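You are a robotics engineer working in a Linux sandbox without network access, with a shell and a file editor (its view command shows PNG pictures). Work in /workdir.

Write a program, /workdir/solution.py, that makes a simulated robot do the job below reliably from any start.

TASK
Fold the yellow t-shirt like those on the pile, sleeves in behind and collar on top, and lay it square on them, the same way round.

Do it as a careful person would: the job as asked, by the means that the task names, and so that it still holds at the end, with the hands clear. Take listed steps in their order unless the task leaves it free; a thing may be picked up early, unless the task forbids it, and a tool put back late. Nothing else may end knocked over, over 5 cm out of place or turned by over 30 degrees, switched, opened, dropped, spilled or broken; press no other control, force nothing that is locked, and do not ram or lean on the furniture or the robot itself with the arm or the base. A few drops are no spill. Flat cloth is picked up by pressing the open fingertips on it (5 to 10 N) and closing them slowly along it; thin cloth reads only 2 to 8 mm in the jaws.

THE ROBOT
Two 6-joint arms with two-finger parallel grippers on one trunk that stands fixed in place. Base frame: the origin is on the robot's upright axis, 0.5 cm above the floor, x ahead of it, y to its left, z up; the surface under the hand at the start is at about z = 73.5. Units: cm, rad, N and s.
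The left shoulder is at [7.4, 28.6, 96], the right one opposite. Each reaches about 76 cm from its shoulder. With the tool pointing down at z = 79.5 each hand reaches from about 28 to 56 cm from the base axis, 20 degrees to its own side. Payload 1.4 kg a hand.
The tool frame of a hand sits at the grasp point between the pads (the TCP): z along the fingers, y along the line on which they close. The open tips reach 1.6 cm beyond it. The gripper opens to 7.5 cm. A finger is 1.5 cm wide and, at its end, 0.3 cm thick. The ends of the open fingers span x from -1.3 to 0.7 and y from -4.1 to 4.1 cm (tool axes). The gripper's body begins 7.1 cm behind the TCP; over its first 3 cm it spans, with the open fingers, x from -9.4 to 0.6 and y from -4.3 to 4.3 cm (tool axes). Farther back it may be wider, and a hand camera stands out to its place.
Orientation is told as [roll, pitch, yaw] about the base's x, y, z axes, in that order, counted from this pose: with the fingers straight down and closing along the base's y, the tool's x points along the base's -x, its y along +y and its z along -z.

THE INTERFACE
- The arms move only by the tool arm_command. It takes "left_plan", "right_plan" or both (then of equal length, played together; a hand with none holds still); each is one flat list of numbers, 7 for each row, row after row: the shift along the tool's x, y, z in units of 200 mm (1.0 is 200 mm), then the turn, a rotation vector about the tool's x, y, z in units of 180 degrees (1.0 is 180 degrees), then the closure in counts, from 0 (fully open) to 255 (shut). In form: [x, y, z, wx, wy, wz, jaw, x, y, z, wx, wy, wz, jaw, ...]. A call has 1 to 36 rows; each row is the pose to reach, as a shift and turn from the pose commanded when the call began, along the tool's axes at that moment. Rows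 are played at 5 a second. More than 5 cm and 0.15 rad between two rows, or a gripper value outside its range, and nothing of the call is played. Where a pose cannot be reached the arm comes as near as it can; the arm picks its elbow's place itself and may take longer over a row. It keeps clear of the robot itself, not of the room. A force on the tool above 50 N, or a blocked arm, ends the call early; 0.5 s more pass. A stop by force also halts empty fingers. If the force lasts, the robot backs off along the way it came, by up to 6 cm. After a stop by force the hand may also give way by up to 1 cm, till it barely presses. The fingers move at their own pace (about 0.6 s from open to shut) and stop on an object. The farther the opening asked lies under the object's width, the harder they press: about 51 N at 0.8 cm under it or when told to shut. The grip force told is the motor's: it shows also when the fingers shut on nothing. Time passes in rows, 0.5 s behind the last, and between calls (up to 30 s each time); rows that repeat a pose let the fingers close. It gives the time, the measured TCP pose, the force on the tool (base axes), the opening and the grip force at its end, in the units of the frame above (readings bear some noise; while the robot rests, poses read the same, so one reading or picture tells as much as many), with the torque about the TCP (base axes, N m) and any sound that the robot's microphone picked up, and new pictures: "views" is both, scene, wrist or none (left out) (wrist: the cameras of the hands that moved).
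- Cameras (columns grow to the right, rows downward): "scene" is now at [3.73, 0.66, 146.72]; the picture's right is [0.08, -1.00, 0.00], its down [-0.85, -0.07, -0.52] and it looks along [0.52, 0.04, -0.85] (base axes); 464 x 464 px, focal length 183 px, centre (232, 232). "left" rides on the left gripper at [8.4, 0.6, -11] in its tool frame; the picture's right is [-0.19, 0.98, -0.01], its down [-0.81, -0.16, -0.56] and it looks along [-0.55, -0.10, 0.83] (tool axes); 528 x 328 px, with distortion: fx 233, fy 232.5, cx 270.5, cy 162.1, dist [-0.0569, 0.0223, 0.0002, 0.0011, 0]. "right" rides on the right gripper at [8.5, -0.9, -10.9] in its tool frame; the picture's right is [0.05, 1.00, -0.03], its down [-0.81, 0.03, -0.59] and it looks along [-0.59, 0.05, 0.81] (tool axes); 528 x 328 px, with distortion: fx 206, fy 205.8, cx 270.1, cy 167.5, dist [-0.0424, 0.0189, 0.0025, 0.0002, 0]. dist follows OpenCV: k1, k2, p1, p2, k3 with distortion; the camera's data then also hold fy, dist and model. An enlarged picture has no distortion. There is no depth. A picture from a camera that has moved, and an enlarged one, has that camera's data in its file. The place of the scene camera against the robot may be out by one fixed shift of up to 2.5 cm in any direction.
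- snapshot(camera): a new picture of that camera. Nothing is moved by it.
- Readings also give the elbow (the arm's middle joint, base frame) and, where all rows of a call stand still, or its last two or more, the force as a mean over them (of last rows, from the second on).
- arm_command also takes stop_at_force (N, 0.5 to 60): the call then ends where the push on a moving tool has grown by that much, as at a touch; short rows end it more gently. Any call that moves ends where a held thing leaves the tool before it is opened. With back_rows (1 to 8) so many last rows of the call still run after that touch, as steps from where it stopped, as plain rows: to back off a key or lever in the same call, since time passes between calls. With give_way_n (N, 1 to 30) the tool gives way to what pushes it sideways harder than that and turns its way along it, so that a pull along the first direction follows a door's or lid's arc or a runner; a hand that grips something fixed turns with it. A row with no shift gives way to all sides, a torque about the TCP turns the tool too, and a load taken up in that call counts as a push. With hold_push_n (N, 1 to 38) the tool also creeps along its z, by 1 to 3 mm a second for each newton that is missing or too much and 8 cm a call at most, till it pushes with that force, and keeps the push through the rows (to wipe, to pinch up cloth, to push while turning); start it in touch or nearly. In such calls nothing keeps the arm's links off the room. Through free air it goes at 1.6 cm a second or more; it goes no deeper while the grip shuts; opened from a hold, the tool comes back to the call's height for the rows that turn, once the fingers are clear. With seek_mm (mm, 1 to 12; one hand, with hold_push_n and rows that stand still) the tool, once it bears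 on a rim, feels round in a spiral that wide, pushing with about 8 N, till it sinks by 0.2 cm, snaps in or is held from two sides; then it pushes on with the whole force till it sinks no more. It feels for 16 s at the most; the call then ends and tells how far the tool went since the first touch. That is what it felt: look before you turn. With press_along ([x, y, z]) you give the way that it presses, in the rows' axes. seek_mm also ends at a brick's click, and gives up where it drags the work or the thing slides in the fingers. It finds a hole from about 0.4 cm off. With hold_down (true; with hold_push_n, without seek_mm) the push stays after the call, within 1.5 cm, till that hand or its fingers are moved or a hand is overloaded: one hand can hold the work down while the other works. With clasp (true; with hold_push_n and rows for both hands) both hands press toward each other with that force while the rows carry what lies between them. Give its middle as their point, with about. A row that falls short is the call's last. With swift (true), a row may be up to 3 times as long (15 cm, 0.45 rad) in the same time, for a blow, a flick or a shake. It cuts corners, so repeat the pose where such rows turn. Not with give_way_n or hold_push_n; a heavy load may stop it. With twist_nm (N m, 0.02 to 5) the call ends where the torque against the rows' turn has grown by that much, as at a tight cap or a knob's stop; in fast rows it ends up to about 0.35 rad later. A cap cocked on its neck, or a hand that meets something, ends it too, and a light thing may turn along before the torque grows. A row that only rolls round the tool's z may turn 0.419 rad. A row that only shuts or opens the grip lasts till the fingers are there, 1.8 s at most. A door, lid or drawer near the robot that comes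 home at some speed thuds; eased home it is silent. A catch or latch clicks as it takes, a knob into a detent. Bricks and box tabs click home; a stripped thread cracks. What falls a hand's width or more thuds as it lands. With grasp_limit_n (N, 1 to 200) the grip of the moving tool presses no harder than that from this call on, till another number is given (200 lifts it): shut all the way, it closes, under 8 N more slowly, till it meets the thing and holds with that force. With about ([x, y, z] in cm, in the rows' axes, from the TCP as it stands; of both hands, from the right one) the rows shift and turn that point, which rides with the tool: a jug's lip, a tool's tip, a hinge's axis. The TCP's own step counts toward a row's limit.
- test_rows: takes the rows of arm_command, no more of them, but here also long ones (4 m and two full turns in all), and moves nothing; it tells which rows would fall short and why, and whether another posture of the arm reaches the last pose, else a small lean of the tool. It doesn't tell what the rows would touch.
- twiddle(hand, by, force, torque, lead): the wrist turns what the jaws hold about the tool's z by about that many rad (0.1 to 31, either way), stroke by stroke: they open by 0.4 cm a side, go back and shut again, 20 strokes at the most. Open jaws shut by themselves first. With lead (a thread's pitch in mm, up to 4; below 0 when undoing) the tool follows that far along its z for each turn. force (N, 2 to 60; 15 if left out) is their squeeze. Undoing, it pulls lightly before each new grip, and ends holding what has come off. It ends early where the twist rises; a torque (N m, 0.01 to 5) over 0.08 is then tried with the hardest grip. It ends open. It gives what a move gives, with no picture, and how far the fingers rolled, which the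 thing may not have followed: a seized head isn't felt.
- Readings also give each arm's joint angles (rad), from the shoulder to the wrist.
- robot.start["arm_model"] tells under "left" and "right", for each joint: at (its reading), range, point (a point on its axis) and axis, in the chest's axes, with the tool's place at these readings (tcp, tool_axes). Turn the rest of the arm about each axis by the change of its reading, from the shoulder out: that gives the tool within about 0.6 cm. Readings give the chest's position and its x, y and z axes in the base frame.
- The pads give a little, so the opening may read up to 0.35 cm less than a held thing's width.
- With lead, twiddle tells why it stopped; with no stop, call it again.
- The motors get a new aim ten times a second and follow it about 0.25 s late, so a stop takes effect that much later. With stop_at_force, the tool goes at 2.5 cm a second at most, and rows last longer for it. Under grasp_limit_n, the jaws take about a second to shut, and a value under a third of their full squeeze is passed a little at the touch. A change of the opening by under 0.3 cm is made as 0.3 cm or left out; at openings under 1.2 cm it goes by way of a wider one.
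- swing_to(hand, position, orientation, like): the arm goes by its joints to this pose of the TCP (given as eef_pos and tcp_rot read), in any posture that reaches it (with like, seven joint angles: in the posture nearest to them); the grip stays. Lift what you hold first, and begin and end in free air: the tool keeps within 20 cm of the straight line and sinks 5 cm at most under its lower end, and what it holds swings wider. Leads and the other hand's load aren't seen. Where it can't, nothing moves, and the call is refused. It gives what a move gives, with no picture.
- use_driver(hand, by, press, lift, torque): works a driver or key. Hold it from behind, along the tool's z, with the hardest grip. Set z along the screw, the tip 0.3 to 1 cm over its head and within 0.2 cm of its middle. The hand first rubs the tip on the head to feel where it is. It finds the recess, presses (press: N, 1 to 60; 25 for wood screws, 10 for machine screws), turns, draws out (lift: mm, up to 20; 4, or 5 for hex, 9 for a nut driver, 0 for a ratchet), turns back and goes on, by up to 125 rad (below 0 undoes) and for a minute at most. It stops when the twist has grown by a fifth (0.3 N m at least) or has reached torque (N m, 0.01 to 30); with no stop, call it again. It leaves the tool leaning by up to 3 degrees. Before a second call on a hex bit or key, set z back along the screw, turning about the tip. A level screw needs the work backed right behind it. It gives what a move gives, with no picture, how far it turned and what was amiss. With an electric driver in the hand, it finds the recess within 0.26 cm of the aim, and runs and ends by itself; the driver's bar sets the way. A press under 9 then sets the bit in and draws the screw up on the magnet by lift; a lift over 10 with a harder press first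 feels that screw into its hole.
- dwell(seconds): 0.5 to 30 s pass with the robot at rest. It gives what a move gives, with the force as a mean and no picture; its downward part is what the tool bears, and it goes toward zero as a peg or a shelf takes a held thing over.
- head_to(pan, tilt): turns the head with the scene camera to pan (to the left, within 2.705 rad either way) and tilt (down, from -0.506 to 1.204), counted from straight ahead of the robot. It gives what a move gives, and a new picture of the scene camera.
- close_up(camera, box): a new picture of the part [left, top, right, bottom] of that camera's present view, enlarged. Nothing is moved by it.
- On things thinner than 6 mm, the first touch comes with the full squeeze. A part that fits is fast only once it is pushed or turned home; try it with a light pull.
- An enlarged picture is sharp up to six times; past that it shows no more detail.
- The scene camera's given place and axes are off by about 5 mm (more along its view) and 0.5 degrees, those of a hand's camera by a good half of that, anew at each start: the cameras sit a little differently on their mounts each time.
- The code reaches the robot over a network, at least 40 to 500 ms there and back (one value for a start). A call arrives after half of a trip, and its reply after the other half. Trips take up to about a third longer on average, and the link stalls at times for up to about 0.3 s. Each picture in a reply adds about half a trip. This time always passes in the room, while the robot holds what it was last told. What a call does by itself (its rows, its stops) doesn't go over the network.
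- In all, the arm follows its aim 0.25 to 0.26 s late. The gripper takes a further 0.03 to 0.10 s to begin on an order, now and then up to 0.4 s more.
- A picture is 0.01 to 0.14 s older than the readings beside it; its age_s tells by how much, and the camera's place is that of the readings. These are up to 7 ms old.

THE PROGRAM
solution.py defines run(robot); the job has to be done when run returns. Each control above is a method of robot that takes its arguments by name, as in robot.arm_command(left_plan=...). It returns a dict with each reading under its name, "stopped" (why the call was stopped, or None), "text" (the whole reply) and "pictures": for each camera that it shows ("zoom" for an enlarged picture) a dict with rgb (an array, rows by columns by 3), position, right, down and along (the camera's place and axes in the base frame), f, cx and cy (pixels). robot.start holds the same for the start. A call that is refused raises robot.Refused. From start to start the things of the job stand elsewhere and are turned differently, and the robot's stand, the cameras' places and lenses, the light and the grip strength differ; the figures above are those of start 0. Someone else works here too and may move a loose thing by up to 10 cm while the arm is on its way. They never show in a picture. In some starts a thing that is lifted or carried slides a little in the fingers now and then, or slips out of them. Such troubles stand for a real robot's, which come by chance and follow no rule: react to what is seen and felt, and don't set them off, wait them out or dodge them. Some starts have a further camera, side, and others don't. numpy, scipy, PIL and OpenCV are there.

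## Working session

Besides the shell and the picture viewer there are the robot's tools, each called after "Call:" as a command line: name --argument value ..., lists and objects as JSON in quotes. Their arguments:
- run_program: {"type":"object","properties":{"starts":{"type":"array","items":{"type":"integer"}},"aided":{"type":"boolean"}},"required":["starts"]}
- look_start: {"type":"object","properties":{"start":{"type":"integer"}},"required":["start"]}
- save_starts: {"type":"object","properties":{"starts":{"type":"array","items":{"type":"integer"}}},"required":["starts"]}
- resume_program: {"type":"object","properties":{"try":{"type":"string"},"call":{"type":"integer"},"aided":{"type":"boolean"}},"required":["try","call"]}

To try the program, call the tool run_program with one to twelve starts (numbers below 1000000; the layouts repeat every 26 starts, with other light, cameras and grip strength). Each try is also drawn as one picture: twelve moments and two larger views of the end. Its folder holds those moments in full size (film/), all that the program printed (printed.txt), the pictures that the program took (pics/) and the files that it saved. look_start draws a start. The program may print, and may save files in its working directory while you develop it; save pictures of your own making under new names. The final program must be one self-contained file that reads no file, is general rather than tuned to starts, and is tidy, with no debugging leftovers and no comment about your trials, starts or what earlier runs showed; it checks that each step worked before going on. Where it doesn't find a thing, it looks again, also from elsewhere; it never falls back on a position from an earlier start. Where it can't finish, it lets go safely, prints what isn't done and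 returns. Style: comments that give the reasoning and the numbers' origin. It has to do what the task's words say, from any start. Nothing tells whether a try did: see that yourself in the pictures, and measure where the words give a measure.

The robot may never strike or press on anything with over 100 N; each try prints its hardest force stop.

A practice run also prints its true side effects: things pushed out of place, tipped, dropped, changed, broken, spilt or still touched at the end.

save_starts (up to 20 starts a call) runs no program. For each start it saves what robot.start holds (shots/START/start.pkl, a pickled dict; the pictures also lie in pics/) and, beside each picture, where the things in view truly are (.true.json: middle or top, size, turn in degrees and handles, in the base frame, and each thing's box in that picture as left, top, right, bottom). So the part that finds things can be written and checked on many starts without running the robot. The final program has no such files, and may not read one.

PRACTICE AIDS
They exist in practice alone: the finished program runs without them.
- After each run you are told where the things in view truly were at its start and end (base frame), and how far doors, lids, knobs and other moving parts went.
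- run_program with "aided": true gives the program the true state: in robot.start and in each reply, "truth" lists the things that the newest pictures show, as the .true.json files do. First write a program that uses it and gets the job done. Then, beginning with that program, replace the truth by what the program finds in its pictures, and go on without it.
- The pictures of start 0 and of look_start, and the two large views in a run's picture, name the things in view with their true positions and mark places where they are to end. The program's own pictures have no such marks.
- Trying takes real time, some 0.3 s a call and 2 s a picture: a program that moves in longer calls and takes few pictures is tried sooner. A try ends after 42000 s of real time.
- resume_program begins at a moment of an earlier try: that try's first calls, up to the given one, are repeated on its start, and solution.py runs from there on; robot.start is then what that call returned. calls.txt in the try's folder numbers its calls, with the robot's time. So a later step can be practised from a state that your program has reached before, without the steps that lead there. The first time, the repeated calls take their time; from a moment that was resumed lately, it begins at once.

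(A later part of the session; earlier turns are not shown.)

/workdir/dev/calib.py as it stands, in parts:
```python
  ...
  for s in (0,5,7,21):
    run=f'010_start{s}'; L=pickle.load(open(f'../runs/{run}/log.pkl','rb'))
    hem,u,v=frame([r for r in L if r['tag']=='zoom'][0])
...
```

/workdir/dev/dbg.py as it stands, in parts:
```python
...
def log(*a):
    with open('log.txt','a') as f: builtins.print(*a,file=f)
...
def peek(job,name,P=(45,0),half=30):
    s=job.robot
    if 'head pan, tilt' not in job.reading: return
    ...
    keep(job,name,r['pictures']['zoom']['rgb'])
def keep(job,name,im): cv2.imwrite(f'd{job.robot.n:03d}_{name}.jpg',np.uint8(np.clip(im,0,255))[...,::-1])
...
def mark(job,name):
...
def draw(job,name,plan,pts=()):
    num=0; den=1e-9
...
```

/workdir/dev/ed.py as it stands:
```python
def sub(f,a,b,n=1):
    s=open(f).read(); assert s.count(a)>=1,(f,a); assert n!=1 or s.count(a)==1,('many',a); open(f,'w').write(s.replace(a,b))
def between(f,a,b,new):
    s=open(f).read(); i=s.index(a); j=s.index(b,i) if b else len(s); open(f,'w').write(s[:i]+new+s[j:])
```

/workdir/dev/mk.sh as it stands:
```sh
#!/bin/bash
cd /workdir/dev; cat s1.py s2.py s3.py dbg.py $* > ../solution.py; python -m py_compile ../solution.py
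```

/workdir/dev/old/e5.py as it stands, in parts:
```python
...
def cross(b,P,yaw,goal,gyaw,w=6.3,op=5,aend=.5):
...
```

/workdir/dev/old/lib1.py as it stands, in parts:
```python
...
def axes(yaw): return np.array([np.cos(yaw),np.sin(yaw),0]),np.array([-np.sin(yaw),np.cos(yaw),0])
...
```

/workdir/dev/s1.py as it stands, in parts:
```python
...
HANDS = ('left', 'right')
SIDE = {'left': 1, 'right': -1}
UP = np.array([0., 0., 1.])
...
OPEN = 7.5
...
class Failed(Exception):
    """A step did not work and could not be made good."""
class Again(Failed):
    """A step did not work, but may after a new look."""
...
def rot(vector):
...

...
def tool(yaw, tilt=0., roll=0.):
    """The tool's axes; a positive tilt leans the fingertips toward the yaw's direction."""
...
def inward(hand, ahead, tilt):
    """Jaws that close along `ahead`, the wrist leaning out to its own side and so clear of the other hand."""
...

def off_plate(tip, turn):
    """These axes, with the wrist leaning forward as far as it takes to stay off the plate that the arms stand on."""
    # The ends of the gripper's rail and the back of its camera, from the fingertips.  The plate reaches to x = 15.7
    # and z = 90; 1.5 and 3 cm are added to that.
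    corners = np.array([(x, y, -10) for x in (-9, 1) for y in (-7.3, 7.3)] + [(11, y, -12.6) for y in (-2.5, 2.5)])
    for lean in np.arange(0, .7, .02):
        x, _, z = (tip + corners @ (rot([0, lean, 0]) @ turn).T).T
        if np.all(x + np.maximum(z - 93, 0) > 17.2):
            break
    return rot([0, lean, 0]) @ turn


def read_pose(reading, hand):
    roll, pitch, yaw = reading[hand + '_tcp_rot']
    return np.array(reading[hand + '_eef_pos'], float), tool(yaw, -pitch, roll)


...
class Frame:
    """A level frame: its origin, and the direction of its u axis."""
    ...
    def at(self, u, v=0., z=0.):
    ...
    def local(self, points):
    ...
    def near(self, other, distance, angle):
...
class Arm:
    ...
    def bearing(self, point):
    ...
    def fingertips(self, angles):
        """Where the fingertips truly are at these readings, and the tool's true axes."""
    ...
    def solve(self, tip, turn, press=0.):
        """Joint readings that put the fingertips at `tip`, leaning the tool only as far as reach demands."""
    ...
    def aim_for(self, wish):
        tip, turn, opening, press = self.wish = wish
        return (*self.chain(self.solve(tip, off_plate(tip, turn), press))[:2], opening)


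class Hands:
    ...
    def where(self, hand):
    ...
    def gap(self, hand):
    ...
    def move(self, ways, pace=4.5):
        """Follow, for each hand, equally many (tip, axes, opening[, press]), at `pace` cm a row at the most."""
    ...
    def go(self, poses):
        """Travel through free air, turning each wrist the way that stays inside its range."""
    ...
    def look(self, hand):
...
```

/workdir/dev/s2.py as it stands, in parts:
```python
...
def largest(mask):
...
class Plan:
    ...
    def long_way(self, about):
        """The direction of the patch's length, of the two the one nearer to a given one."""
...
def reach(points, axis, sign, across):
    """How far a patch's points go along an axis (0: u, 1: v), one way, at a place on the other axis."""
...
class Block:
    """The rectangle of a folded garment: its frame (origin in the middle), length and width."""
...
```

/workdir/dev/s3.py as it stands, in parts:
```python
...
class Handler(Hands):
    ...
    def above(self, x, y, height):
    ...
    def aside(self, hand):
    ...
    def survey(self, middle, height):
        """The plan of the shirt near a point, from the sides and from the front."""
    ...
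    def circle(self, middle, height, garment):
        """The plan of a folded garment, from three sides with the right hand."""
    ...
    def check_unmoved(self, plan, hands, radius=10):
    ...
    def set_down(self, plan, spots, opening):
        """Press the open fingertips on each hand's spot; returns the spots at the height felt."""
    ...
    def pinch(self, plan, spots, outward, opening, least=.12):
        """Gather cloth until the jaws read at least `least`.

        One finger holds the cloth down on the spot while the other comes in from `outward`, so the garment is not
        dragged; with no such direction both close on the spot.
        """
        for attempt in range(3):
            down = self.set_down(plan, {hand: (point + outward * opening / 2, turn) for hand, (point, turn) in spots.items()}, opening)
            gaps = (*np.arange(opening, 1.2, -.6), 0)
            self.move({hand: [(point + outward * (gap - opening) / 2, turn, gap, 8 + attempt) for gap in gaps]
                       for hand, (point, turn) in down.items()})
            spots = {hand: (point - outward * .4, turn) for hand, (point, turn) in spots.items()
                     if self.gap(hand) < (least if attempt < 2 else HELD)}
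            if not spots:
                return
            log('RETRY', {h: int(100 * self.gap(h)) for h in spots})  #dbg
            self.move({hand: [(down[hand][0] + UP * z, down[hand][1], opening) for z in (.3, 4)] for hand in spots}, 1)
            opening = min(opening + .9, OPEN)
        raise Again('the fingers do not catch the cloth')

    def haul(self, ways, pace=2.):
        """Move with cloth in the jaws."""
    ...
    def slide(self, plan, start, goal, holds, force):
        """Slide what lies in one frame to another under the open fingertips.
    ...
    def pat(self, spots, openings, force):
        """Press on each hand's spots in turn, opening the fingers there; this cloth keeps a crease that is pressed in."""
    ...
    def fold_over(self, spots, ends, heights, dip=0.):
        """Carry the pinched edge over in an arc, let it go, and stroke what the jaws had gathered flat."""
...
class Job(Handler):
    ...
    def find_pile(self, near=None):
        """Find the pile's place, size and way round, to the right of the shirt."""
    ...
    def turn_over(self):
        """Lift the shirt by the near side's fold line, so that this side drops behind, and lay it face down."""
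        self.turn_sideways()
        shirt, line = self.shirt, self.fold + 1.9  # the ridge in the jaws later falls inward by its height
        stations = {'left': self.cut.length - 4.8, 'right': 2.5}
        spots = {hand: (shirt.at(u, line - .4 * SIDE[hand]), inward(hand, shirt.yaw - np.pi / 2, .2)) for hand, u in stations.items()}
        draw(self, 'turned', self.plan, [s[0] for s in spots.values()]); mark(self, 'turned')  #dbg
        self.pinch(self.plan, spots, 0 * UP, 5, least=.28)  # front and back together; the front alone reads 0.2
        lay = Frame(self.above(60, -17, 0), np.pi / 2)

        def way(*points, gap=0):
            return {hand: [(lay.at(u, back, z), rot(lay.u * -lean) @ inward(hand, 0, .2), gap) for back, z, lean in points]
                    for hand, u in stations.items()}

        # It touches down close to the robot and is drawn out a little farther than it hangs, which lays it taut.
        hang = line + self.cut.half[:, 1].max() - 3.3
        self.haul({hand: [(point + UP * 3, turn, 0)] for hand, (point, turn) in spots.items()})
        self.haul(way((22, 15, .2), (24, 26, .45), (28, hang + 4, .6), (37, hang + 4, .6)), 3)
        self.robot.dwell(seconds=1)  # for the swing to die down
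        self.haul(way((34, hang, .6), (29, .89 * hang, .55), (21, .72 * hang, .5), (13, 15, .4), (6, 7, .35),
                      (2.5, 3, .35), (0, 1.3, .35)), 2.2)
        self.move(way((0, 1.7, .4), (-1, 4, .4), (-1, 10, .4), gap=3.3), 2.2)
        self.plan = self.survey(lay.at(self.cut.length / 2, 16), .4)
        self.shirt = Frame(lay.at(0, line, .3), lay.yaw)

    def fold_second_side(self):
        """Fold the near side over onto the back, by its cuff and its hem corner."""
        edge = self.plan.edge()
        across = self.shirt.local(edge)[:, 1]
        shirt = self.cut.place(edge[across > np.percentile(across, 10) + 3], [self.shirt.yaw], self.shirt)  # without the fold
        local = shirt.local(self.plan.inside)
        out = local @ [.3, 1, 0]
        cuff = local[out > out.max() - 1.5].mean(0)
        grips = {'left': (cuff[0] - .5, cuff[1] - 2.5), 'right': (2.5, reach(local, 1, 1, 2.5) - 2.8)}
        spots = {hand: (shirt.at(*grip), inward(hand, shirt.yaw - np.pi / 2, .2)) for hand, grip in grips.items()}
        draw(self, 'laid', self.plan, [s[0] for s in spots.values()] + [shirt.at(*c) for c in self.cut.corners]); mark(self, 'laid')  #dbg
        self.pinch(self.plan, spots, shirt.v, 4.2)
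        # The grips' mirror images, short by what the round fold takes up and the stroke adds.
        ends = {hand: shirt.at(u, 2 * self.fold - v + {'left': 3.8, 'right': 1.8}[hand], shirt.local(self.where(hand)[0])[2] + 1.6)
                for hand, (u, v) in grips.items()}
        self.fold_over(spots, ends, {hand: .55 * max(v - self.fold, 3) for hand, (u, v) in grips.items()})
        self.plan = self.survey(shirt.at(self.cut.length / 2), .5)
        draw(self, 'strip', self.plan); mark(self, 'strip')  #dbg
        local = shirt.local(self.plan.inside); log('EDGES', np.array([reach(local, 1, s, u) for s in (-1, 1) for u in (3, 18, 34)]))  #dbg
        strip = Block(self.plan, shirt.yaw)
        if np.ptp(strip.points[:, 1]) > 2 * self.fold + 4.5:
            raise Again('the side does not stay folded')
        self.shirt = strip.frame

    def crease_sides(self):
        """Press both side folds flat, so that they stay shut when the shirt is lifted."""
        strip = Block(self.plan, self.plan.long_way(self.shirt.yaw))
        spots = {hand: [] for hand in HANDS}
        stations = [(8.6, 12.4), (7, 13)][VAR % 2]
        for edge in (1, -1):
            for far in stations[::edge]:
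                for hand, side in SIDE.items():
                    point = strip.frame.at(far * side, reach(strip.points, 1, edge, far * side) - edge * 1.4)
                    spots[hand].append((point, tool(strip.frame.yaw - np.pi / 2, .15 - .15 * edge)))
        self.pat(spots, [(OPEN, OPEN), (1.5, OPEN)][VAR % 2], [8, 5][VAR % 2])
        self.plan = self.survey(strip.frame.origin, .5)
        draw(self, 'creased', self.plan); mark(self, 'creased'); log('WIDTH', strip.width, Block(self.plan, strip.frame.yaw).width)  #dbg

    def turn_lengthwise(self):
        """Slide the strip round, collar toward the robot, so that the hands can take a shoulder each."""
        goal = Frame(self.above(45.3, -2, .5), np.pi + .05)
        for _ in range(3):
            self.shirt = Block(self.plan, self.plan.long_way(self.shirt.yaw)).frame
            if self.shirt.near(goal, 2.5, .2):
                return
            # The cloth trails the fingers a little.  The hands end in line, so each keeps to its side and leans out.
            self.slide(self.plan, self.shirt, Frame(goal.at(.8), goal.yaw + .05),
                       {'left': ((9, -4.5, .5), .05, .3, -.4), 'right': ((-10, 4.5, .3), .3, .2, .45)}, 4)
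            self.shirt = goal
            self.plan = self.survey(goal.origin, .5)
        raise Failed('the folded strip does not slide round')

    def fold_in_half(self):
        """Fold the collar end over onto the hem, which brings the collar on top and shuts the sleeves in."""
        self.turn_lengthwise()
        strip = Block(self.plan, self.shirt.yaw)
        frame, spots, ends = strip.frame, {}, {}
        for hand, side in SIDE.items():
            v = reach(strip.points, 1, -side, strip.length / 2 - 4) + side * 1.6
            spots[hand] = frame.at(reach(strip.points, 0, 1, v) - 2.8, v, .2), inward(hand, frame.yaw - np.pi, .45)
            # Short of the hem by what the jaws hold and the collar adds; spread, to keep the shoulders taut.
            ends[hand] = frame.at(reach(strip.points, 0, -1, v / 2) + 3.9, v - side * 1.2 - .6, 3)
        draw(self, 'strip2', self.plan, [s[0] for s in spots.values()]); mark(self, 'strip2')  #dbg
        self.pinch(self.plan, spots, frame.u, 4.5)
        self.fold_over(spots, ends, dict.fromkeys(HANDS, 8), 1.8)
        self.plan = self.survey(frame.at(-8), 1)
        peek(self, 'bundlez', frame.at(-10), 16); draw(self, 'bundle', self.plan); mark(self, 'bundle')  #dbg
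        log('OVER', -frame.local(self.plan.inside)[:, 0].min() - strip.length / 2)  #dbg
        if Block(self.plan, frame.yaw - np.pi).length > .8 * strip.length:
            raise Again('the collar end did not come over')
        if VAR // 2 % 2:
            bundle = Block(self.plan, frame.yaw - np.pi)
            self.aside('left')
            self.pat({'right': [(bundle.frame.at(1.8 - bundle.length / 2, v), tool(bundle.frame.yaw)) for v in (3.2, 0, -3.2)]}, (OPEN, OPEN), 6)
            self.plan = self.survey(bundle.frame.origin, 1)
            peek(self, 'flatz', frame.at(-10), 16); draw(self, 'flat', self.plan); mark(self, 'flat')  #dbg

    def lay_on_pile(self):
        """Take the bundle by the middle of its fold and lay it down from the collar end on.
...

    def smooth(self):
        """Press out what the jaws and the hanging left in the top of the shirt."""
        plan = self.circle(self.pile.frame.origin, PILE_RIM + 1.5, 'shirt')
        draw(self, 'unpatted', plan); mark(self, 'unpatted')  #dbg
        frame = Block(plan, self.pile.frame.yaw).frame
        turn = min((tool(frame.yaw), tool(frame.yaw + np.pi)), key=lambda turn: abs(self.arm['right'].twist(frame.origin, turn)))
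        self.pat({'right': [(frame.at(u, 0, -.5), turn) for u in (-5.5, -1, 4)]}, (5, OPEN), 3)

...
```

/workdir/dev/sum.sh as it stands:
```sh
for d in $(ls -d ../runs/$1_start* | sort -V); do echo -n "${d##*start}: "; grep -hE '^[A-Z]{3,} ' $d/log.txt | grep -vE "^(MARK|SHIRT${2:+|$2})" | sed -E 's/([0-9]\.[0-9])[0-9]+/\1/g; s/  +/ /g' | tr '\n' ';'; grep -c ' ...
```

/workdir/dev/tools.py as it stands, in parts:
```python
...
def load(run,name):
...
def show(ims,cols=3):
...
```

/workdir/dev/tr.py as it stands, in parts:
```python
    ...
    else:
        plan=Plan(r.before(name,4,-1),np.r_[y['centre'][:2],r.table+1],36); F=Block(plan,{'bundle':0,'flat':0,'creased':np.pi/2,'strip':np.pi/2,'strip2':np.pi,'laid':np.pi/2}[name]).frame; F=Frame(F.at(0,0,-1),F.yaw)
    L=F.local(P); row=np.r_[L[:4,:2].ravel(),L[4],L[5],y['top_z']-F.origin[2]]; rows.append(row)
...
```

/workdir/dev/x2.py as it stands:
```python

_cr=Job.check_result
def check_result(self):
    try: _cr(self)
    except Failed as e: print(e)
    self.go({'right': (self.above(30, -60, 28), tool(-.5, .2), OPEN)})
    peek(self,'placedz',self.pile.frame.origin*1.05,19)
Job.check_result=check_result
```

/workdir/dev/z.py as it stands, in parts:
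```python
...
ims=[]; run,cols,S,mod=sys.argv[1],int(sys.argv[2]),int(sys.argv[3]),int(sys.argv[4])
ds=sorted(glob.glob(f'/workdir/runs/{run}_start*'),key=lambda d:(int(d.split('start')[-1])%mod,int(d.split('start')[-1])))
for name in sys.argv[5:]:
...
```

View /workdir/dev/v.png

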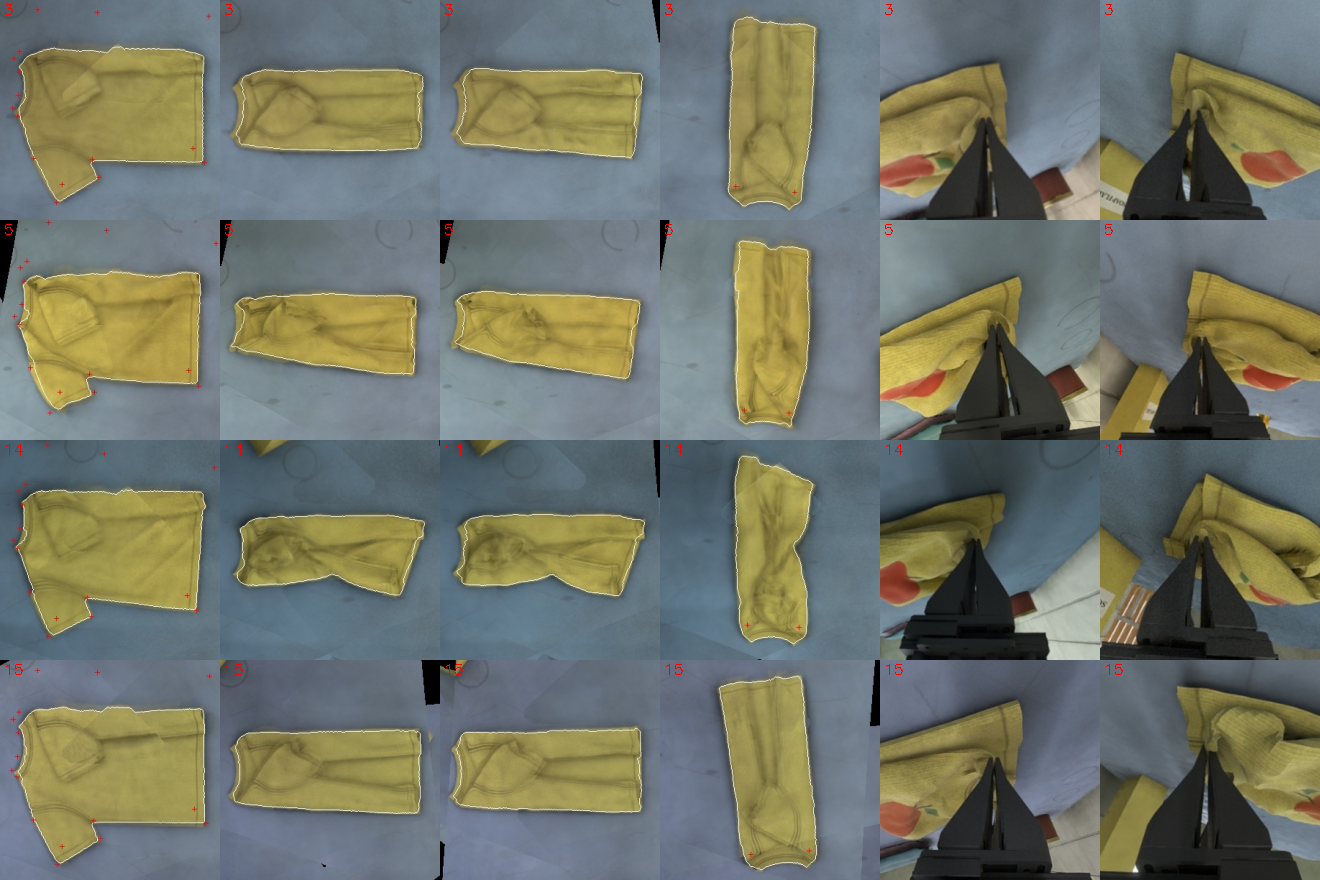

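```bash
cd /workdir/dev; python - <<'E'
from replay import *
ims=[]
for run in ('021','022','023'):
  for d in sorted(glob.glob(f'/workdir/runs/{run}_start*'),key=lambda d:int(d.split('start')[-1])):
    im=cv2.imread(glob.glob(d+'/d*_strip.jpg')[0])[...,::-1]; m=largest(im[...,1].astype(int)-im[...,2]>35); r,c=np.int32(ndimage.center_of_mass(m)); im=np.pad(im,((80,80),(150,150),(0,0)))[r:r+160,c:c+300]
    im=cv2.resize(im,(220,117),interpolation=cv2.INTER_AREA); rec=pickle.load(open(d+'/log.pkl','rb')); p=[r for r in rec if r['tag']=='fold_second_side/pinch'][-1]; q=[r for r in rec if r['tag']=='turn_over/pinch'][-1]
    cv2.putText(im,d.split('start')[-1]+': '+' '.join(f"{x[h+'_opening']*100:.0f}" for x in (q,p) for h in HANDS),(3,12),0,.45,(255,0,0),1); ims.append(im)
for run,s in (('023',14),('023',5),('023',3)):
    for k in ('over_left','over_right'):
        im=cv2.imread(sorted(glob.glob(f'/workdir/runs/{run}_start{s}/d*_{k}.jpg'))[0])[...,::-1]; ims.append(cv2.resize(im[:300,90:450],(220,183),interpolation=cv2.INTER_AREA))
show(ims,6)
E
```

```text
(no output)
```

View /workdir/dev/v.png

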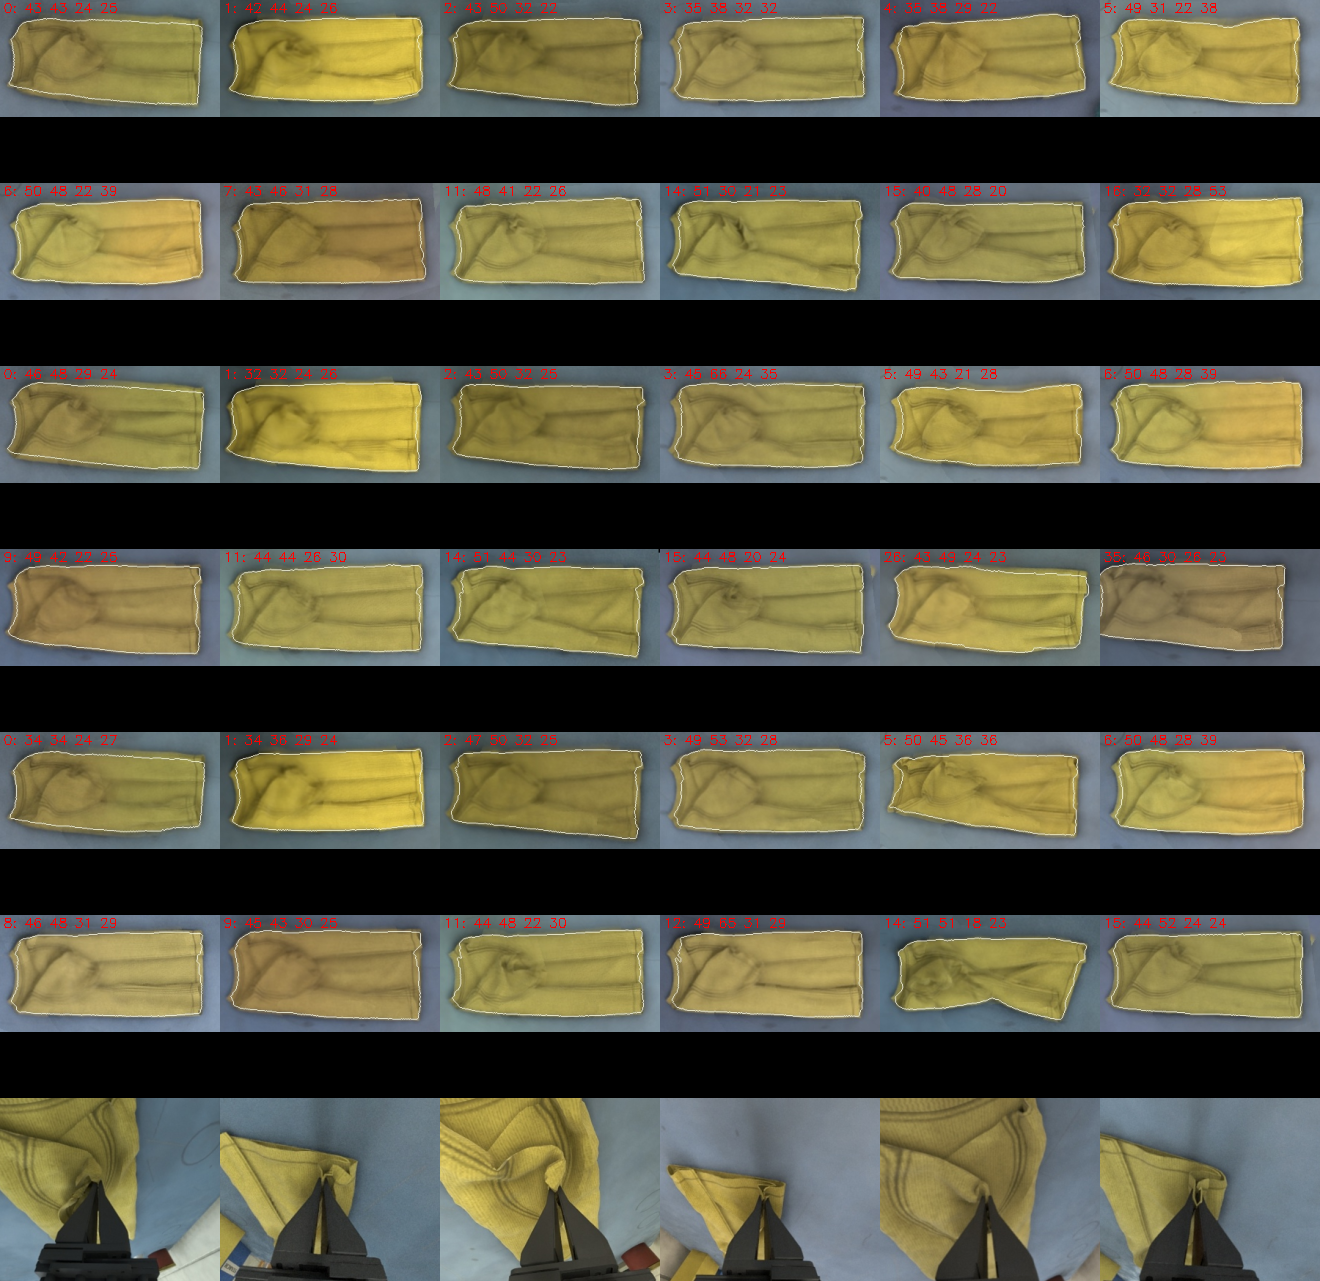

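```bash
cd /workdir/dev; cp s3.py old/s3_023.py; python - <<'E'
from ed import *
between('s1.py',"def off_plate(","def read_pose(",'''def off_body(tip, turn, opening):
    """This pose, shifted and leant forward as far as it takes to stay off the robot's front."""
    front = 17.5  # the plate that the arms stand on reaches to x = 16 and z = 90
    tip = np.r_[max(tip[0], front + 1 + opening / 2), tip[1:]]
    # The ends of the gripper's rail and the back of its camera, from the fingertips.
    corners = np.array([(x, y, -10) for x in (-9, 1) for y in (-7, 7)] + [(11, y, -12.6) for y in (-2.5, 2.5)])
    for lean in np.arange(0, 1, .02):
        x, _, z = (tip + corners @ (rot([0, lean, 0]) @ turn).T).T
        if np.all(x + np.maximum(z - 93, 0) > front):
            break
    return tip, rot([0, lean, 0]) @ turn


''')
sub('s1.py',"self.solve(tip, off_plate(tip, turn), press)","self.solve(*off_body(tip, turn, opening), press)")
sub('s3.py',"""        for attempt in range(3):
            down = self.set_down(""","""        # The outer finger is set lower, to reach the table while the other stands on the cloth.
        spots = {hand: (point, rot(np.cross(UP, outward) * .1) @ turn) for hand, (point, turn) in spots.items()}
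        for attempt in range(3):
            down = self.set_down(""")
sub('s3.py',"self.fold + 1.9  #","self.fold + 2.2  #")
sub('s3.py',"line - .4 * SIDE[hand])","line)")
between('s3.py',"        # The grips' mirror images","        self.plan = self.survey(shirt.at(self.cut.length / 2), .5)",'''        # The new fold runs beside the first.  The grips go to their mirror images in it, short by what the round
        # fold takes up and the stroke adds; the cuff also a little up, which leaves the shoulder its corner.
        places = np.linspace(3, self.cut.length - 8, 9)
        line = np.poly1d(np.polyfit(places, [reach(local, 1, -1, u) + self.pile.width + .3 for u in places], 1))
        extra = {'left': (1.3, 3, 1.6), 'right': (0, 1.8, 1.6)}
        ends = {hand: shirt.at(*np.add((u, 2 * line(u) - v, shirt.local(self.where(hand)[0])[2]), extra[hand]))
                for hand, (u, v) in grips.items()}
        self.fold_over(spots, ends, {hand: .55 * max(v - line(u), 3) for hand, (u, v) in grips.items()})
''')
sub('s3.py',"        stations = [(8.6, 12.4), (7, 13)][VAR % 2]\n","")
sub('s3.py',"stations[::edge]","(8.6, 12.4)[::edge]")
sub('s3.py',"[(OPEN, OPEN), (1.5, OPEN)][VAR % 2], [8, 5][VAR % 2]","(OPEN, OPEN), 8")
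between('s3.py',"    def turn_lengthwise(self):","    def smooth(self):",'''    def turn_lengthwise(self):
        """Slide the strip round, hem toward the robot, so that the hands can take a corner each."""
        goal = Frame(self.above(45.8, 0, .5), -.05)
        for _ in range(3):
            self.shirt = Block(self.plan, self.plan.long_way(self.shirt.yaw)).frame
            if self.shirt.near(goal, 2.5, .2):
                return
            # The cloth trails the fingers a little.  The hands end in line, so each keeps to its side and leans out.
            self.slide(self.plan, self.shirt, Frame(goal.at(-.8), goal.yaw - .05),
                       {'left': ((10, 4.5, .5), -.3, .2, .45), 'right': ((-9, -4.5, .3), -.05, .3, -.4)}, 4)
            self.shirt = goal
            self.plan = self.survey(goal.origin, .5)
        raise Failed('the folded strip does not slide round')

    def fold_in_half(self):
        """Fold the hem up onto the back of the collar, which shuts the sleeves in."""
        self.turn_lengthwise()
        strip = Block(self.plan, self.shirt.yaw)
        frame, spots, ends = strip.frame, {}, {}
        neck = reach(strip.points, 0, 1, 0)
        hem, shoulders = ([reach(strip.points, 1, side, u) for side in SIDE.values()] for u in (3 - strip.length / 2, neck - 5))
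        for (hand, side), edge in zip(SIDE.items(), hem):
            v = edge - side * 2
            spots[hand] = frame.at(reach(strip.points, 0, -1, v) + 2.8, v), inward(hand, frame.yaw, .45)
            # Short of the neck by what the jaws hold and the stroke adds; spread, to keep the hem taut.
            ends[hand] = frame.at(neck - 4.3, v + side * .7 + np.mean(shoulders) - np.mean(hem), 3)
        draw(self, 'strip2', self.plan, [s[0] for s in spots.values()]); mark(self, 'strip2')  #dbg
        self.pinch(self.plan, spots, -frame.u, 4.5)
        self.fold_over(spots, ends, dict.fromkeys(HANDS, 8), 1.5)
        self.plan = self.survey(frame.at(8), 1)
        peek(self, 'bundlez', frame.at(10), 16); draw(self, 'bundle', self.plan); mark(self, 'bundle')  #dbg
        bundle = Block(self.plan, frame.yaw)
        if bundle.length > .8 * strip.length:
            raise Again('the hem did not come over')
        if VAR // 2 % 2:
            self.aside('left')
            self.pat({'right': [(bundle.frame.at(1.8 - bundle.length / 2, v), tool(bundle.frame.yaw)) for v in (3.2, 0, -3.2)]}, (OPEN, OPEN), 6)
            self.plan = self.survey(bundle.frame.origin, 1)

    def lay_on_pile(self):
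        """Take the bundle by the middle of its fold, turn it round as it hangs and lay it down from the collar on.

        Only the right hand reaches the pile, and a bundle that is dragged onto it would ruck the top shirt.
        """
        self.find_pile(self.pile.frame.origin)
        bundle, arm = Block(self.plan, self.shirt.yaw), self.arm['right']
        log('BUNDLE', bundle.length, bundle.width, np.degrees(bundle.frame.yaw))  #dbg
        grip = reach(bundle.points, 0, -1, 0) + 4.6  # deep enough to catch the sleeves, which else swing out
        hang = bundle.points[:, 0].max() - grip
        here, there = Frame(bundle.frame.at(grip), bundle.frame.yaw), Frame(self.pile.frame.at(grip - 1), self.pile.frame.yaw)
        # Of the two ways to hold the tool, the one that keeps the wrist nearer its middle at both ends.
        quarter = min((np.pi / 2, -np.pi / 2), key=lambda quarter: max(abs(frame.yaw + sign * quarter - arm.bearing(frame.origin))
                                                                       for frame, sign in ((here, 1), (there, -1))))
        self.pinch(self.plan, {'right': (here.origin, tool(here.yaw + quarter))}, -here.u, 6.8, least=.3)
        log('GRIP', here.local(self.where('right')[0]), int(100 * self.gap('right')), quarter, there.yaw)  #dbg
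        held = rot([0, .1, 0]) @ here.axes.T @ self.where('right')[1]
        swing = there.yaw - here.yaw - 2 * quarter
        across = [(here.at(3, 0, hang + 5) * (1 - part) + there.at(hang + 3, 0, hang + 3) * part,
                   rot(UP * swing * part) @ here.axes @ held, 0) for part in np.linspace(0, 1, 7)]

        def lay(frame, turn):
            def pose(back, z, gap=0):
                return frame.at(back, 0, z), rot(frame.v * np.interp(z, (2, hang), (-.3, 0))) @ turn, gap

            # The collar lands just beyond its place and the hand goes round it in a quarter circle.
            arc = [(hang + 3, hang + 1)] + [(hang * (1 - np.sin(a)), 2 + (hang - 3) * np.cos(a)) for a in np.linspace(0, np.pi / 2, 7)]
            self.haul({'right': [pose(*point) for point in arc]}, 1.5)
            keep(self, 'down', self.look('right').rgb)  #dbg
            self.move({'right': [pose(*point) for point in ((-1.2, 2, 3), (-2.6, 2.5, 5), (-3, 4, 5), (-3, 10, 5))]}, 2)

        self.haul({'right': [(here.at(back, 0, z), here.axes @ held, 0) for back, z in ((0, 3), (3, .6 * hang))] + across[:1]})
        self.haul({'right': across[1:4]}, 2.5)  #dbg
        p = across[3][0]; self.go({'left': (self.above(p[0], p[1] + 24, 14), tool(-1.57, .8), OPEN)}); keep(self, 'hang', self.look('left').rgb); mark(self, 'hang'); self.aside('left')  #dbg
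        self.haul({'right': across[4:]}, 2.5)
        self.robot.dwell(seconds=.5)
        try:
            self.check_unmoved(self.pile_plan, ['right'], 30)
        except Again:
            self.haul({'right': across[::-1]}, 2.5)
            lay(Frame(here.at(-hang), here.yaw), across[0][1])
            raise
        lay(there, across[-1][1])

''')
sub('tr.py',"'strip2':np.pi,","'strip2':0,")
E
./mk.sh x2.py
```

```text
(no output)
```

Call:
run_program --starts '[0,1,2,3,5,6,9,12,14,15]' --aided true

```text
start 0: the program ran to its end; ended at 324 s after 187 calls; force stops 0; side effects: none; picture: runs/024_start0/film.png
truly, at the start (base frame, cm): yellow t-shirt middle [49.4, -4.1, 73.7], its own corners (two of the hem, then the upper outer ends) [[29.2, 11.4, 73.6], [28.6, -18.7, 73.7], [59.1, -27.3, 73.8], [60.0, 18.7, 73.8]], the middle of its top edge [67.4, -4.4, 73.6], 100% lying open; folded teal t-shirt middle [29.6, -41.2, 76.4]; folded pink t-shirt middle [29.0, -40.7, 74.4]
truly, at the end (base frame, cm): yellow t-shirt middle [26.6, -40.6, 77.8], its own corners (two of the hem, then the upper outer ends) [[37.4, -33.9, 77.6], [35.2, -46.9, 78.2], [26.1, -37.0, 77.2], [28.7, -45.2, 78.0]], the middle of its top edge [36.7, -41.9, 77.7], 28% lying open; folded teal t-shirt middle [29.6, -41.3, 76.0]; folded pink t-shirt middle [29.0, -40.7, 74.3]; table bell middle [50.6, -66.4, 78.4], turned 57.0 degrees

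start 1: the program ran to its end; ended at 368 s after 194 calls; force stops 0; side effects: none; picture: runs/024_start1/film.png
truly, at the start (base frame, cm): yellow t-shirt middle [45.6, -3.5, 73.3], its own corners (two of the hem, then the upper outer ends) [[27.1, 13.9, 73.3], [23.5, -16.0, 73.3], [52.9, -27.6, 73.4], [58.4, 18.1, 73.4]], the middle of its top edge [63.5, -5.7, 73.3], 100% lying open; folded teal t-shirt middle [36.0, -47.8, 76.0]; folded pink t-shirt middle [35.7, -47.0, 74.0]
truly, at the end (base frame, cm): yellow t-shirt middle [32.3, -46.8, 77.5], its own corners (two of the hem, then the upper outer ends) [[42.7, -48.8, 77.8], [38.1, -55.6, 77.9], [34.4, -41.5, 77.4], [32.1, -52.1, 77.7]], the middle of its top edge [40.8, -52.9, 77.4], 27% lying open; folded teal t-shirt middle [35.9, -47.8, 75.7]; folded pink t-shirt middle [35.7, -47.0, 73.9]

start 2: the program ran to its end; ended at 332 s after 203 calls; force stops 0; side effects: none; picture: runs/024_start2/film.png
truly, at the start (base frame, cm): yellow t-shirt middle [47.0, -2.8, 74.0], its own corners (two of the hem, then the upper outer ends) [[29.4, 15.5, 73.9], [24.3, -14.2, 74.0], [53.1, -27.2, 74.0], [60.8, 18.2, 74.0]], the middle of its top edge [64.8, -5.8, 73.9], 100% lying open; folded teal t-shirt middle [36.2, -37.6, 76.7]; folded pink t-shirt middle [36.0, -36.8, 74.7]
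truly, at the end (base frame, cm): yellow t-shirt middle [33.6, -36.9, 78.6], its own corners (two of the hem, then the upper outer ends) [[44.0, -37.1, 78.6], [37.9, -45.3, 77.9], [36.5, -34.4, 78.3], [33.2, -42.1, 78.5]], the middle of its top edge [42.8, -42.6, 77.9], 28% lying open; folded teal t-shirt middle [36.1, -37.6, 76.4]; folded pink t-shirt middle [35.9, -36.8, 74.6]

start 3: the program ran to its end; ended at 280 s after 196 calls; force stops 0; side effects: none; picture: runs/024_start3/film.png
truly, at the start (base frame, cm): yellow t-shirt middle [46.9, 0.1, 74.3], its own corners (two of the hem, then the upper outer ends) [[25.7, 14.1, 74.2], [27.3, -16.0, 74.3], [58.2, -22.3, 74.4], [55.8, 23.6, 74.4]], the middle of its top edge [64.9, 1.1, 74.2], 100% lying open; table bell middle [30.4, 43.4, 79.0], turned 31.0 degrees; folded teal t-shirt middle [33.7, -35.5, 77.0]; folded pink t-shirt middle [33.0, -36.0, 75.0]
truly, at the end (base frame, cm): yellow t-shirt middle [33.6, -39.1, 78.2], its own corners (two of the hem, then the upper outer ends) [[32.9, -28.1, 79.0], [39.6, -31.4, 78.2], [29.7, -39.0, 77.9], [37.6, -36.9, 78.5]], the middle of its top edge [36.1, -30.0, 78.0], 26% lying open; folded teal t-shirt middle [33.6, -35.5, 76.5]; folded pink t-shirt middle [33.0, -36.0, 74.9]; table bell middle [30.4, 43.4, 79.0], turned 31.0 degrees

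start 5: the program ran to its end; ended at 340 s after 187 calls; force stops 0; side effects: none; picture: runs/024_start5/film.png
truly, at the start (base frame, cm): yellow t-shirt middle [43.2, 2.6, 74.0], its own corners (two of the hem, then the upper outer ends) [[24.4, 19.8, 74.0], [21.2, -10.1, 74.0], [50.7, -21.4, 74.1], [55.7, 24.4, 74.1]], the middle of its top edge [61.1, 0.6, 74.0], 100% lying open; folded teal t-shirt middle [33.1, -34.7, 76.7]; folded pink t-shirt middle [32.5, -34.2, 74.7]; table bell middle [32.7, 43.9, 78.7], turned -160.0 degrees
truly, at the end (base frame, cm): yellow t-shirt middle [31.2, -36.6, 78.1], its own corners (two of the hem, then the upper outer ends) [[40.4, -29.2, 78.5], [40.4, -41.6, 78.6], [32.3, -34.7, 77.9], [33.8, -41.0, 78.2]], the middle of its top edge [41.4, -35.9, 78.3], 28% lying open; folded teal t-shirt middle [33.1, -34.8, 76.3]; folded pink t-shirt middle [32.5, -34.2, 74.6]; table bell middle [32.7, 43.9, 78.7], turned -160.0 degrees; tin pail middle [60.4, -60.2, 81.3], turned -78.0 degrees

start 6: the program ran to its end; ended at 289 s after 196 calls; force stops 0; side effects: none; picture: runs/024_start6/film.png
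truly, at the start (base frame, cm): yellow t-shirt middle [40.0, 2.7, 75.0], its own corners (two of the hem, then the upper outer ends) [[17.9, 15.2, 75.0], [21.5, -14.7, 75.0], [52.8, -19.0, 75.1], [47.3, 26.7, 75.1]], the middle of its top edge [57.9, 4.8, 74.9], 100% lying open; folded teal t-shirt middle [33.0, -38.6, 77.7]; folded pink t-shirt middle [32.4, -38.1, 75.7]
truly, at the end (base frame, cm): yellow t-shirt middle [32.4, -39.3, 79.1], its own corners (two of the hem, then the upper outer ends) [[41.6, -34.3, 79.5], [40.6, -43.6, 78.7], [32.3, -36.5, 79.5], [35.4, -42.7, 79.0]], the middle of its top edge [41.8, -37.9, 78.7], 26% lying open; folded teal t-shirt middle [33.0, -38.7, 77.2]; folded pink t-shirt middle [32.4, -38.1, 75.6]; bluing bottle middle [43.7, -66.0, 81.8], turned 72.0 degrees; canning jar middle [62.7, -57.1, 81.1], turned -168.0 degrees; starch packet middle [68.4, 51.8, 83.8], turned -70.0 degrees

start 9: the program ran to its end; ended at 338 s after 187 calls; force stops 0; side effects: none; picture: runs/024_start9/film.png
truly, at the start (base frame, cm): yellow t-shirt middle [45.2, 1.1, 73.8], its own corners (two of the hem, then the upper outer ends) [[31.0, 22.2, 73.8], [20.8, -6.1, 73.8], [46.9, -24.0, 73.9], [62.5, 19.3, 73.9]], the middle of its top edge [62.2, -5.0, 73.8], 100% lying open; folded teal t-shirt middle [27.6, -31.0, 76.5]; folded pink t-shirt middle [26.9, -30.6, 74.6]
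truly, at the end (base frame, cm): yellow t-shirt middle [24.9, -31.4, 78.2], its own corners (two of the hem, then the upper outer ends) [[31.9, -20.2, 78.6], [34.9, -35.5, 77.9], [23.2, -28.3, 77.2], [27.8, -33.6, 77.8]], the middle of its top edge [34.5, -29.1, 77.7], 27% lying open; folded teal t-shirt middle [27.6, -31.1, 76.2]; folded pink t-shirt middle [26.9, -30.6, 74.5]; table bell middle [27.0, -59.7, 78.5], turned -37.0 degrees

start 12: the program ran to its end; ended at 286 s after 187 calls; force stops 0; side effects: none; picture: runs/024_start12/film.png
truly, at the start (base frame, cm): yellow t-shirt middle [44.1, -6.3, 74.3], its own corners (two of the hem, then the upper outer ends) [[26.1, 11.7, 74.2], [21.6, -18.1, 74.3], [50.6, -30.6, 74.3], [57.6, 15.0, 74.3]], the middle of its top edge [61.9, -9.0, 74.2], 100% lying open; folded teal t-shirt middle [33.4, -44.9, 76.9]; folded pink t-shirt middle [32.7, -45.3, 75.0]; descaler canister middle [47.1, 37.6, 80.0], turned 19.0 degrees
truly, at the end (base frame, cm): yellow t-shirt middle [32.8, -48.6, 78.1], its own corners (two of the hem, then the upper outer ends) [[32.4, -37.6, 78.9], [40.3, -41.9, 78.4], [29.6, -47.0, 77.6], [37.2, -47.6, 78.5]], the middle of its top edge [37.0, -39.3, 78.1], 27% lying open; folded teal t-shirt middle [33.5, -45.0, 76.5]; descaler canister middle [47.1, 37.6, 80.0], turned 19.0 degrees; folded pink t-shirt middle [32.7, -45.3, 74.8]

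start 14: the program ran to its end; ended at 310 s after 196 calls; force stops 0; side effects: none; picture: runs/024_start14/film.png
truly, at the start (base frame, cm): yellow t-shirt middle [43.0, -7.6, 74.1], its own corners (two of the hem, then the upper outer ends) [[23.9, 9.1, 74.0], [21.4, -20.9, 74.1], [51.2, -31.3, 74.1], [55.0, 14.5, 74.1]], the middle of its top edge [61.0, -9.1, 74.0], 100% lying open; folded teal t-shirt middle [31.4, -48.7, 76.7]; folded pink t-shirt middle [30.6, -48.5, 74.8]; detergent jug middle [43.7, 39.9, 85.8], turned 159.0 degrees
truly, at the end (base frame, cm): yellow t-shirt middle [30.4, -50.5, 78.3], its own corners (two of the hem, then the upper outer ends) [[35.9, -42.2, 78.4], [39.8, -51.6, 77.9], [30.6, -49.0, 77.9], [34.1, -53.1, 78.3]], the middle of its top edge [38.9, -47.0, 77.9], 26% lying open; detergent jug middle [43.7, 39.9, 85.8], turned 159.0 degrees; folded teal t-shirt middle [31.4, -48.9, 76.4]; folded pink t-shirt middle [30.6, -48.5, 74.7]; table bell middle [64.2, -51.3, 78.7], turned 75.0 degrees

start 15: the program ran to its end; ended at 367 s after 196 calls; force stops 0; side effects: none; picture: runs/024_start15/film.png
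truly, at the start (base frame, cm): yellow t-shirt middle [48.7, -4.6, 74.1], its own corners (two of the hem, then the upper outer ends) [[25.8, 6.3, 74.1], [31.5, -23.3, 74.1], [63.1, -25.2, 74.2], [54.2, 20.0, 74.2]], the middle of its top edge [66.4, -1.1, 74.0], 100% lying open; folded teal t-shirt middle [37.0, -36.8, 76.8]; folded pink t-shirt middle [36.4, -36.2, 74.8]
truly, at the end (base frame, cm): yellow t-shirt middle [35.2, -36.9, 78.5], its own corners (two of the hem, then the upper outer ends) [[44.0, -32.5, 78.6], [43.4, -40.9, 78.0], [34.6, -30.8, 78.4], [38.2, -40.9, 79.5]], the middle of its top edge [45.6, -37.1, 78.0], 25% lying open; folded teal t-shirt middle [37.0, -36.9, 76.5]; folded pink t-shirt middle [36.4, -36.2, 74.7]; table bell middle [67.9, -45.3, 78.8], turned 81.0 degrees
```

```bash
cd /workdir/dev; ./sum.sh 024 'PILE|EDGES' | cut -c1-200; python tr.py 024 bundle| grep -vE '^ *[0-9]'; python tr.py 024 placed; python z.py 024 5 240 1 bundlez placedz
```

```text
0: WIDTH 16.4 17.4;BUNDLE 17.9 16.8 -5.4;GRIP [-1.5 0. 0.3] 81 1.5 0.0;PLACED 19.1 17.8 [-2. 1.3] -3.8;0
1: RETRY {'left': 0};WIDTH 16.6 17.0;BUNDLE 19.3 17.1 -1.8;GRIP [-1.8 -0.2 -0.6] 82 1.5 -0.4;PLACED 19.0 16.6 [-2. -0.6] -4.0;0
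2: RETRY {'left': 0};WIDTH 15.7 16.3;BUNDLE 18.5 16.5 -0.5;GRIP [-1.6 -0.2 -0.8] 61 1.5 -0.5;PLACED 19.1 16.3 [-1.1 -0.4] -5.0;0
3: WIDTH 17.1 17.5;BUNDLE 18.9 17.5 -2.7;GRIP [-1.7 -0.2 -0.2] 84 1.5 1.3;PLACED 18.3 16.7 [-2. -0.5] 1.9;0
5: WIDTH 16.7 17.2;BUNDLE 17.4 17.7 0.2;GRIP [-1.7 -0.3 0.1] 81 1.5 0.0;PLACED 18.9 17.2 [-0.8 -1.2] 0.5;0
6: WIDTH 17.5 17.8;BUNDLE 18.5 17.7 -1.7;GRIP [-1.5 -0.2 -0.2] 73 1.5 -0.0;PLACED 18.9 16.5 [ 0.7 -0.5] 4.5;0
9: WIDTH 17.4 18.1;BUNDLE 18.2 18.3 -2.1;GRIP [-1.4 -0.2 -0.7] 73 1.5 0.1;PLACED 18.1 17.7 [-1.4 0.4] 13.0;0
12: WIDTH 17.1 17.9;BUNDLE 18.4 18.0 -1.7;GRIP [-1.6 -0.1 0. ] 75 1.5 1.1;PLACED 18.5 17.0 [-2. -0.7] 2.4;0
14: WIDTH 17.1 17.8;BUNDLE 18.5 17.8 -2.8;GRIP [-1.5 -0.3 -0.6] 62 1.5 0.4;PLACED 18.1 17.5 [-0.4 -0.6] 3.2;0
15: WIDTH 16.7 17.2;BUNDLE 19.1 17.2 0.4;GRIP [-1.4 0.6 -0.3] 68 1.5 -0.0;PLACED 19.3 16.8 [-0.4 0.1] 7.8;0
bundle
med hem [9.4 -2.7 8.5 3.9] slv [-1.1 -3.1 0.5 4.4] neck [7.2 0.9 0.8] c [-1.6 0.2 1.9] top [4.3]
std hem [1.3 1.1 0.9 0.9] slv [0.9 1.5 1.2 0.7] neck [1.0 0.6 0.3] c [1.0 0.5 0.3] top [0.6]
placed
  0 hem [8.0 7.1 5.4 -5.8] slv [-3.4 4.4 -1.0 -3.9] neck [7.1 -0.8 0.7] c [-3.0 0.8 0.8] top [4.3]
  1 hem [6.5 2.2 5.5 -6.0] slv [-4.2 5.0 -1.5 -5.5] neck [6.7 -2.4 0.7] c [-3.7 -0.7 0.8] top [4.2]
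  2 hem [6.7 4.3 5.3 -5.8] slv [-1.2 3.0 -0.3 -5.3] neck [8.3 -1.1 0.5] c [-2.5 -0.6 1.2] top [4.5]
  3 hem [7.1 2.1 5.2 -5.1] slv [-4.2 3.2 -0.6 -4.2] neck [5.9 -1.4 0.5] c [-3.5 -0.7 0.7] top [3.9]
  5 hem [7.6 5.2 6.9 -7.2] slv [-0.8 0.1 0.3 -6.2] neck [8.2 -1.6 1.0] c [-2.0 -1.7 0.8] top [4.3]
  6 hem [8.6 4.5 7.6 -4.8] slv [-0.7 2.2 2.4 -4.0] neck [8.8 0.9 0.5] c [-0.6 -0.6 0.9] top [4.0]
  9 hem [5.8 10.2 6.6 -5.4] slv [-3.9 3.4 -0.2 -2.5] neck [7.1 1.0 0.5] c [-2.7 0.1 1.0] top [5.7]
 12 hem [6.4 3.8 5.4 -5.1] slv [-3.3 2.8 -1.0 -4.4] neck [6.6 -1.1 0.6] c [-3.6 -0.7 0.6] top [4.3]
 14 hem [6.9 4.3 6.5 -5.9] slv [-0.8 0.2 0.7 -4.9] neck [7.6 -1.4 0.5] c [-1.6 -1.0 0.9] top [4.4]
 15 hem [6.6 5.0 6.7 -3.4] slv [-2.9 5.9 1.5 -3.9] neck [8.6 0.5 0.5] c [-1.8 -0.2 1.0] top [4.3]
med hem [6.8 4.4 6.0 -5.6] slv [-3.1 3.1 -0.3 -4.3] neck [7.4 -1.1 0.5] c [-2.6 -0.6 0.8] top [4.3]
std hem [0.8 2.2 0.8 0.9] slv [1.4 1.8 1.2 1.0] neck [0.9 1.1 0.2] c [1.0 0.6 0.2] top [0.5]
```

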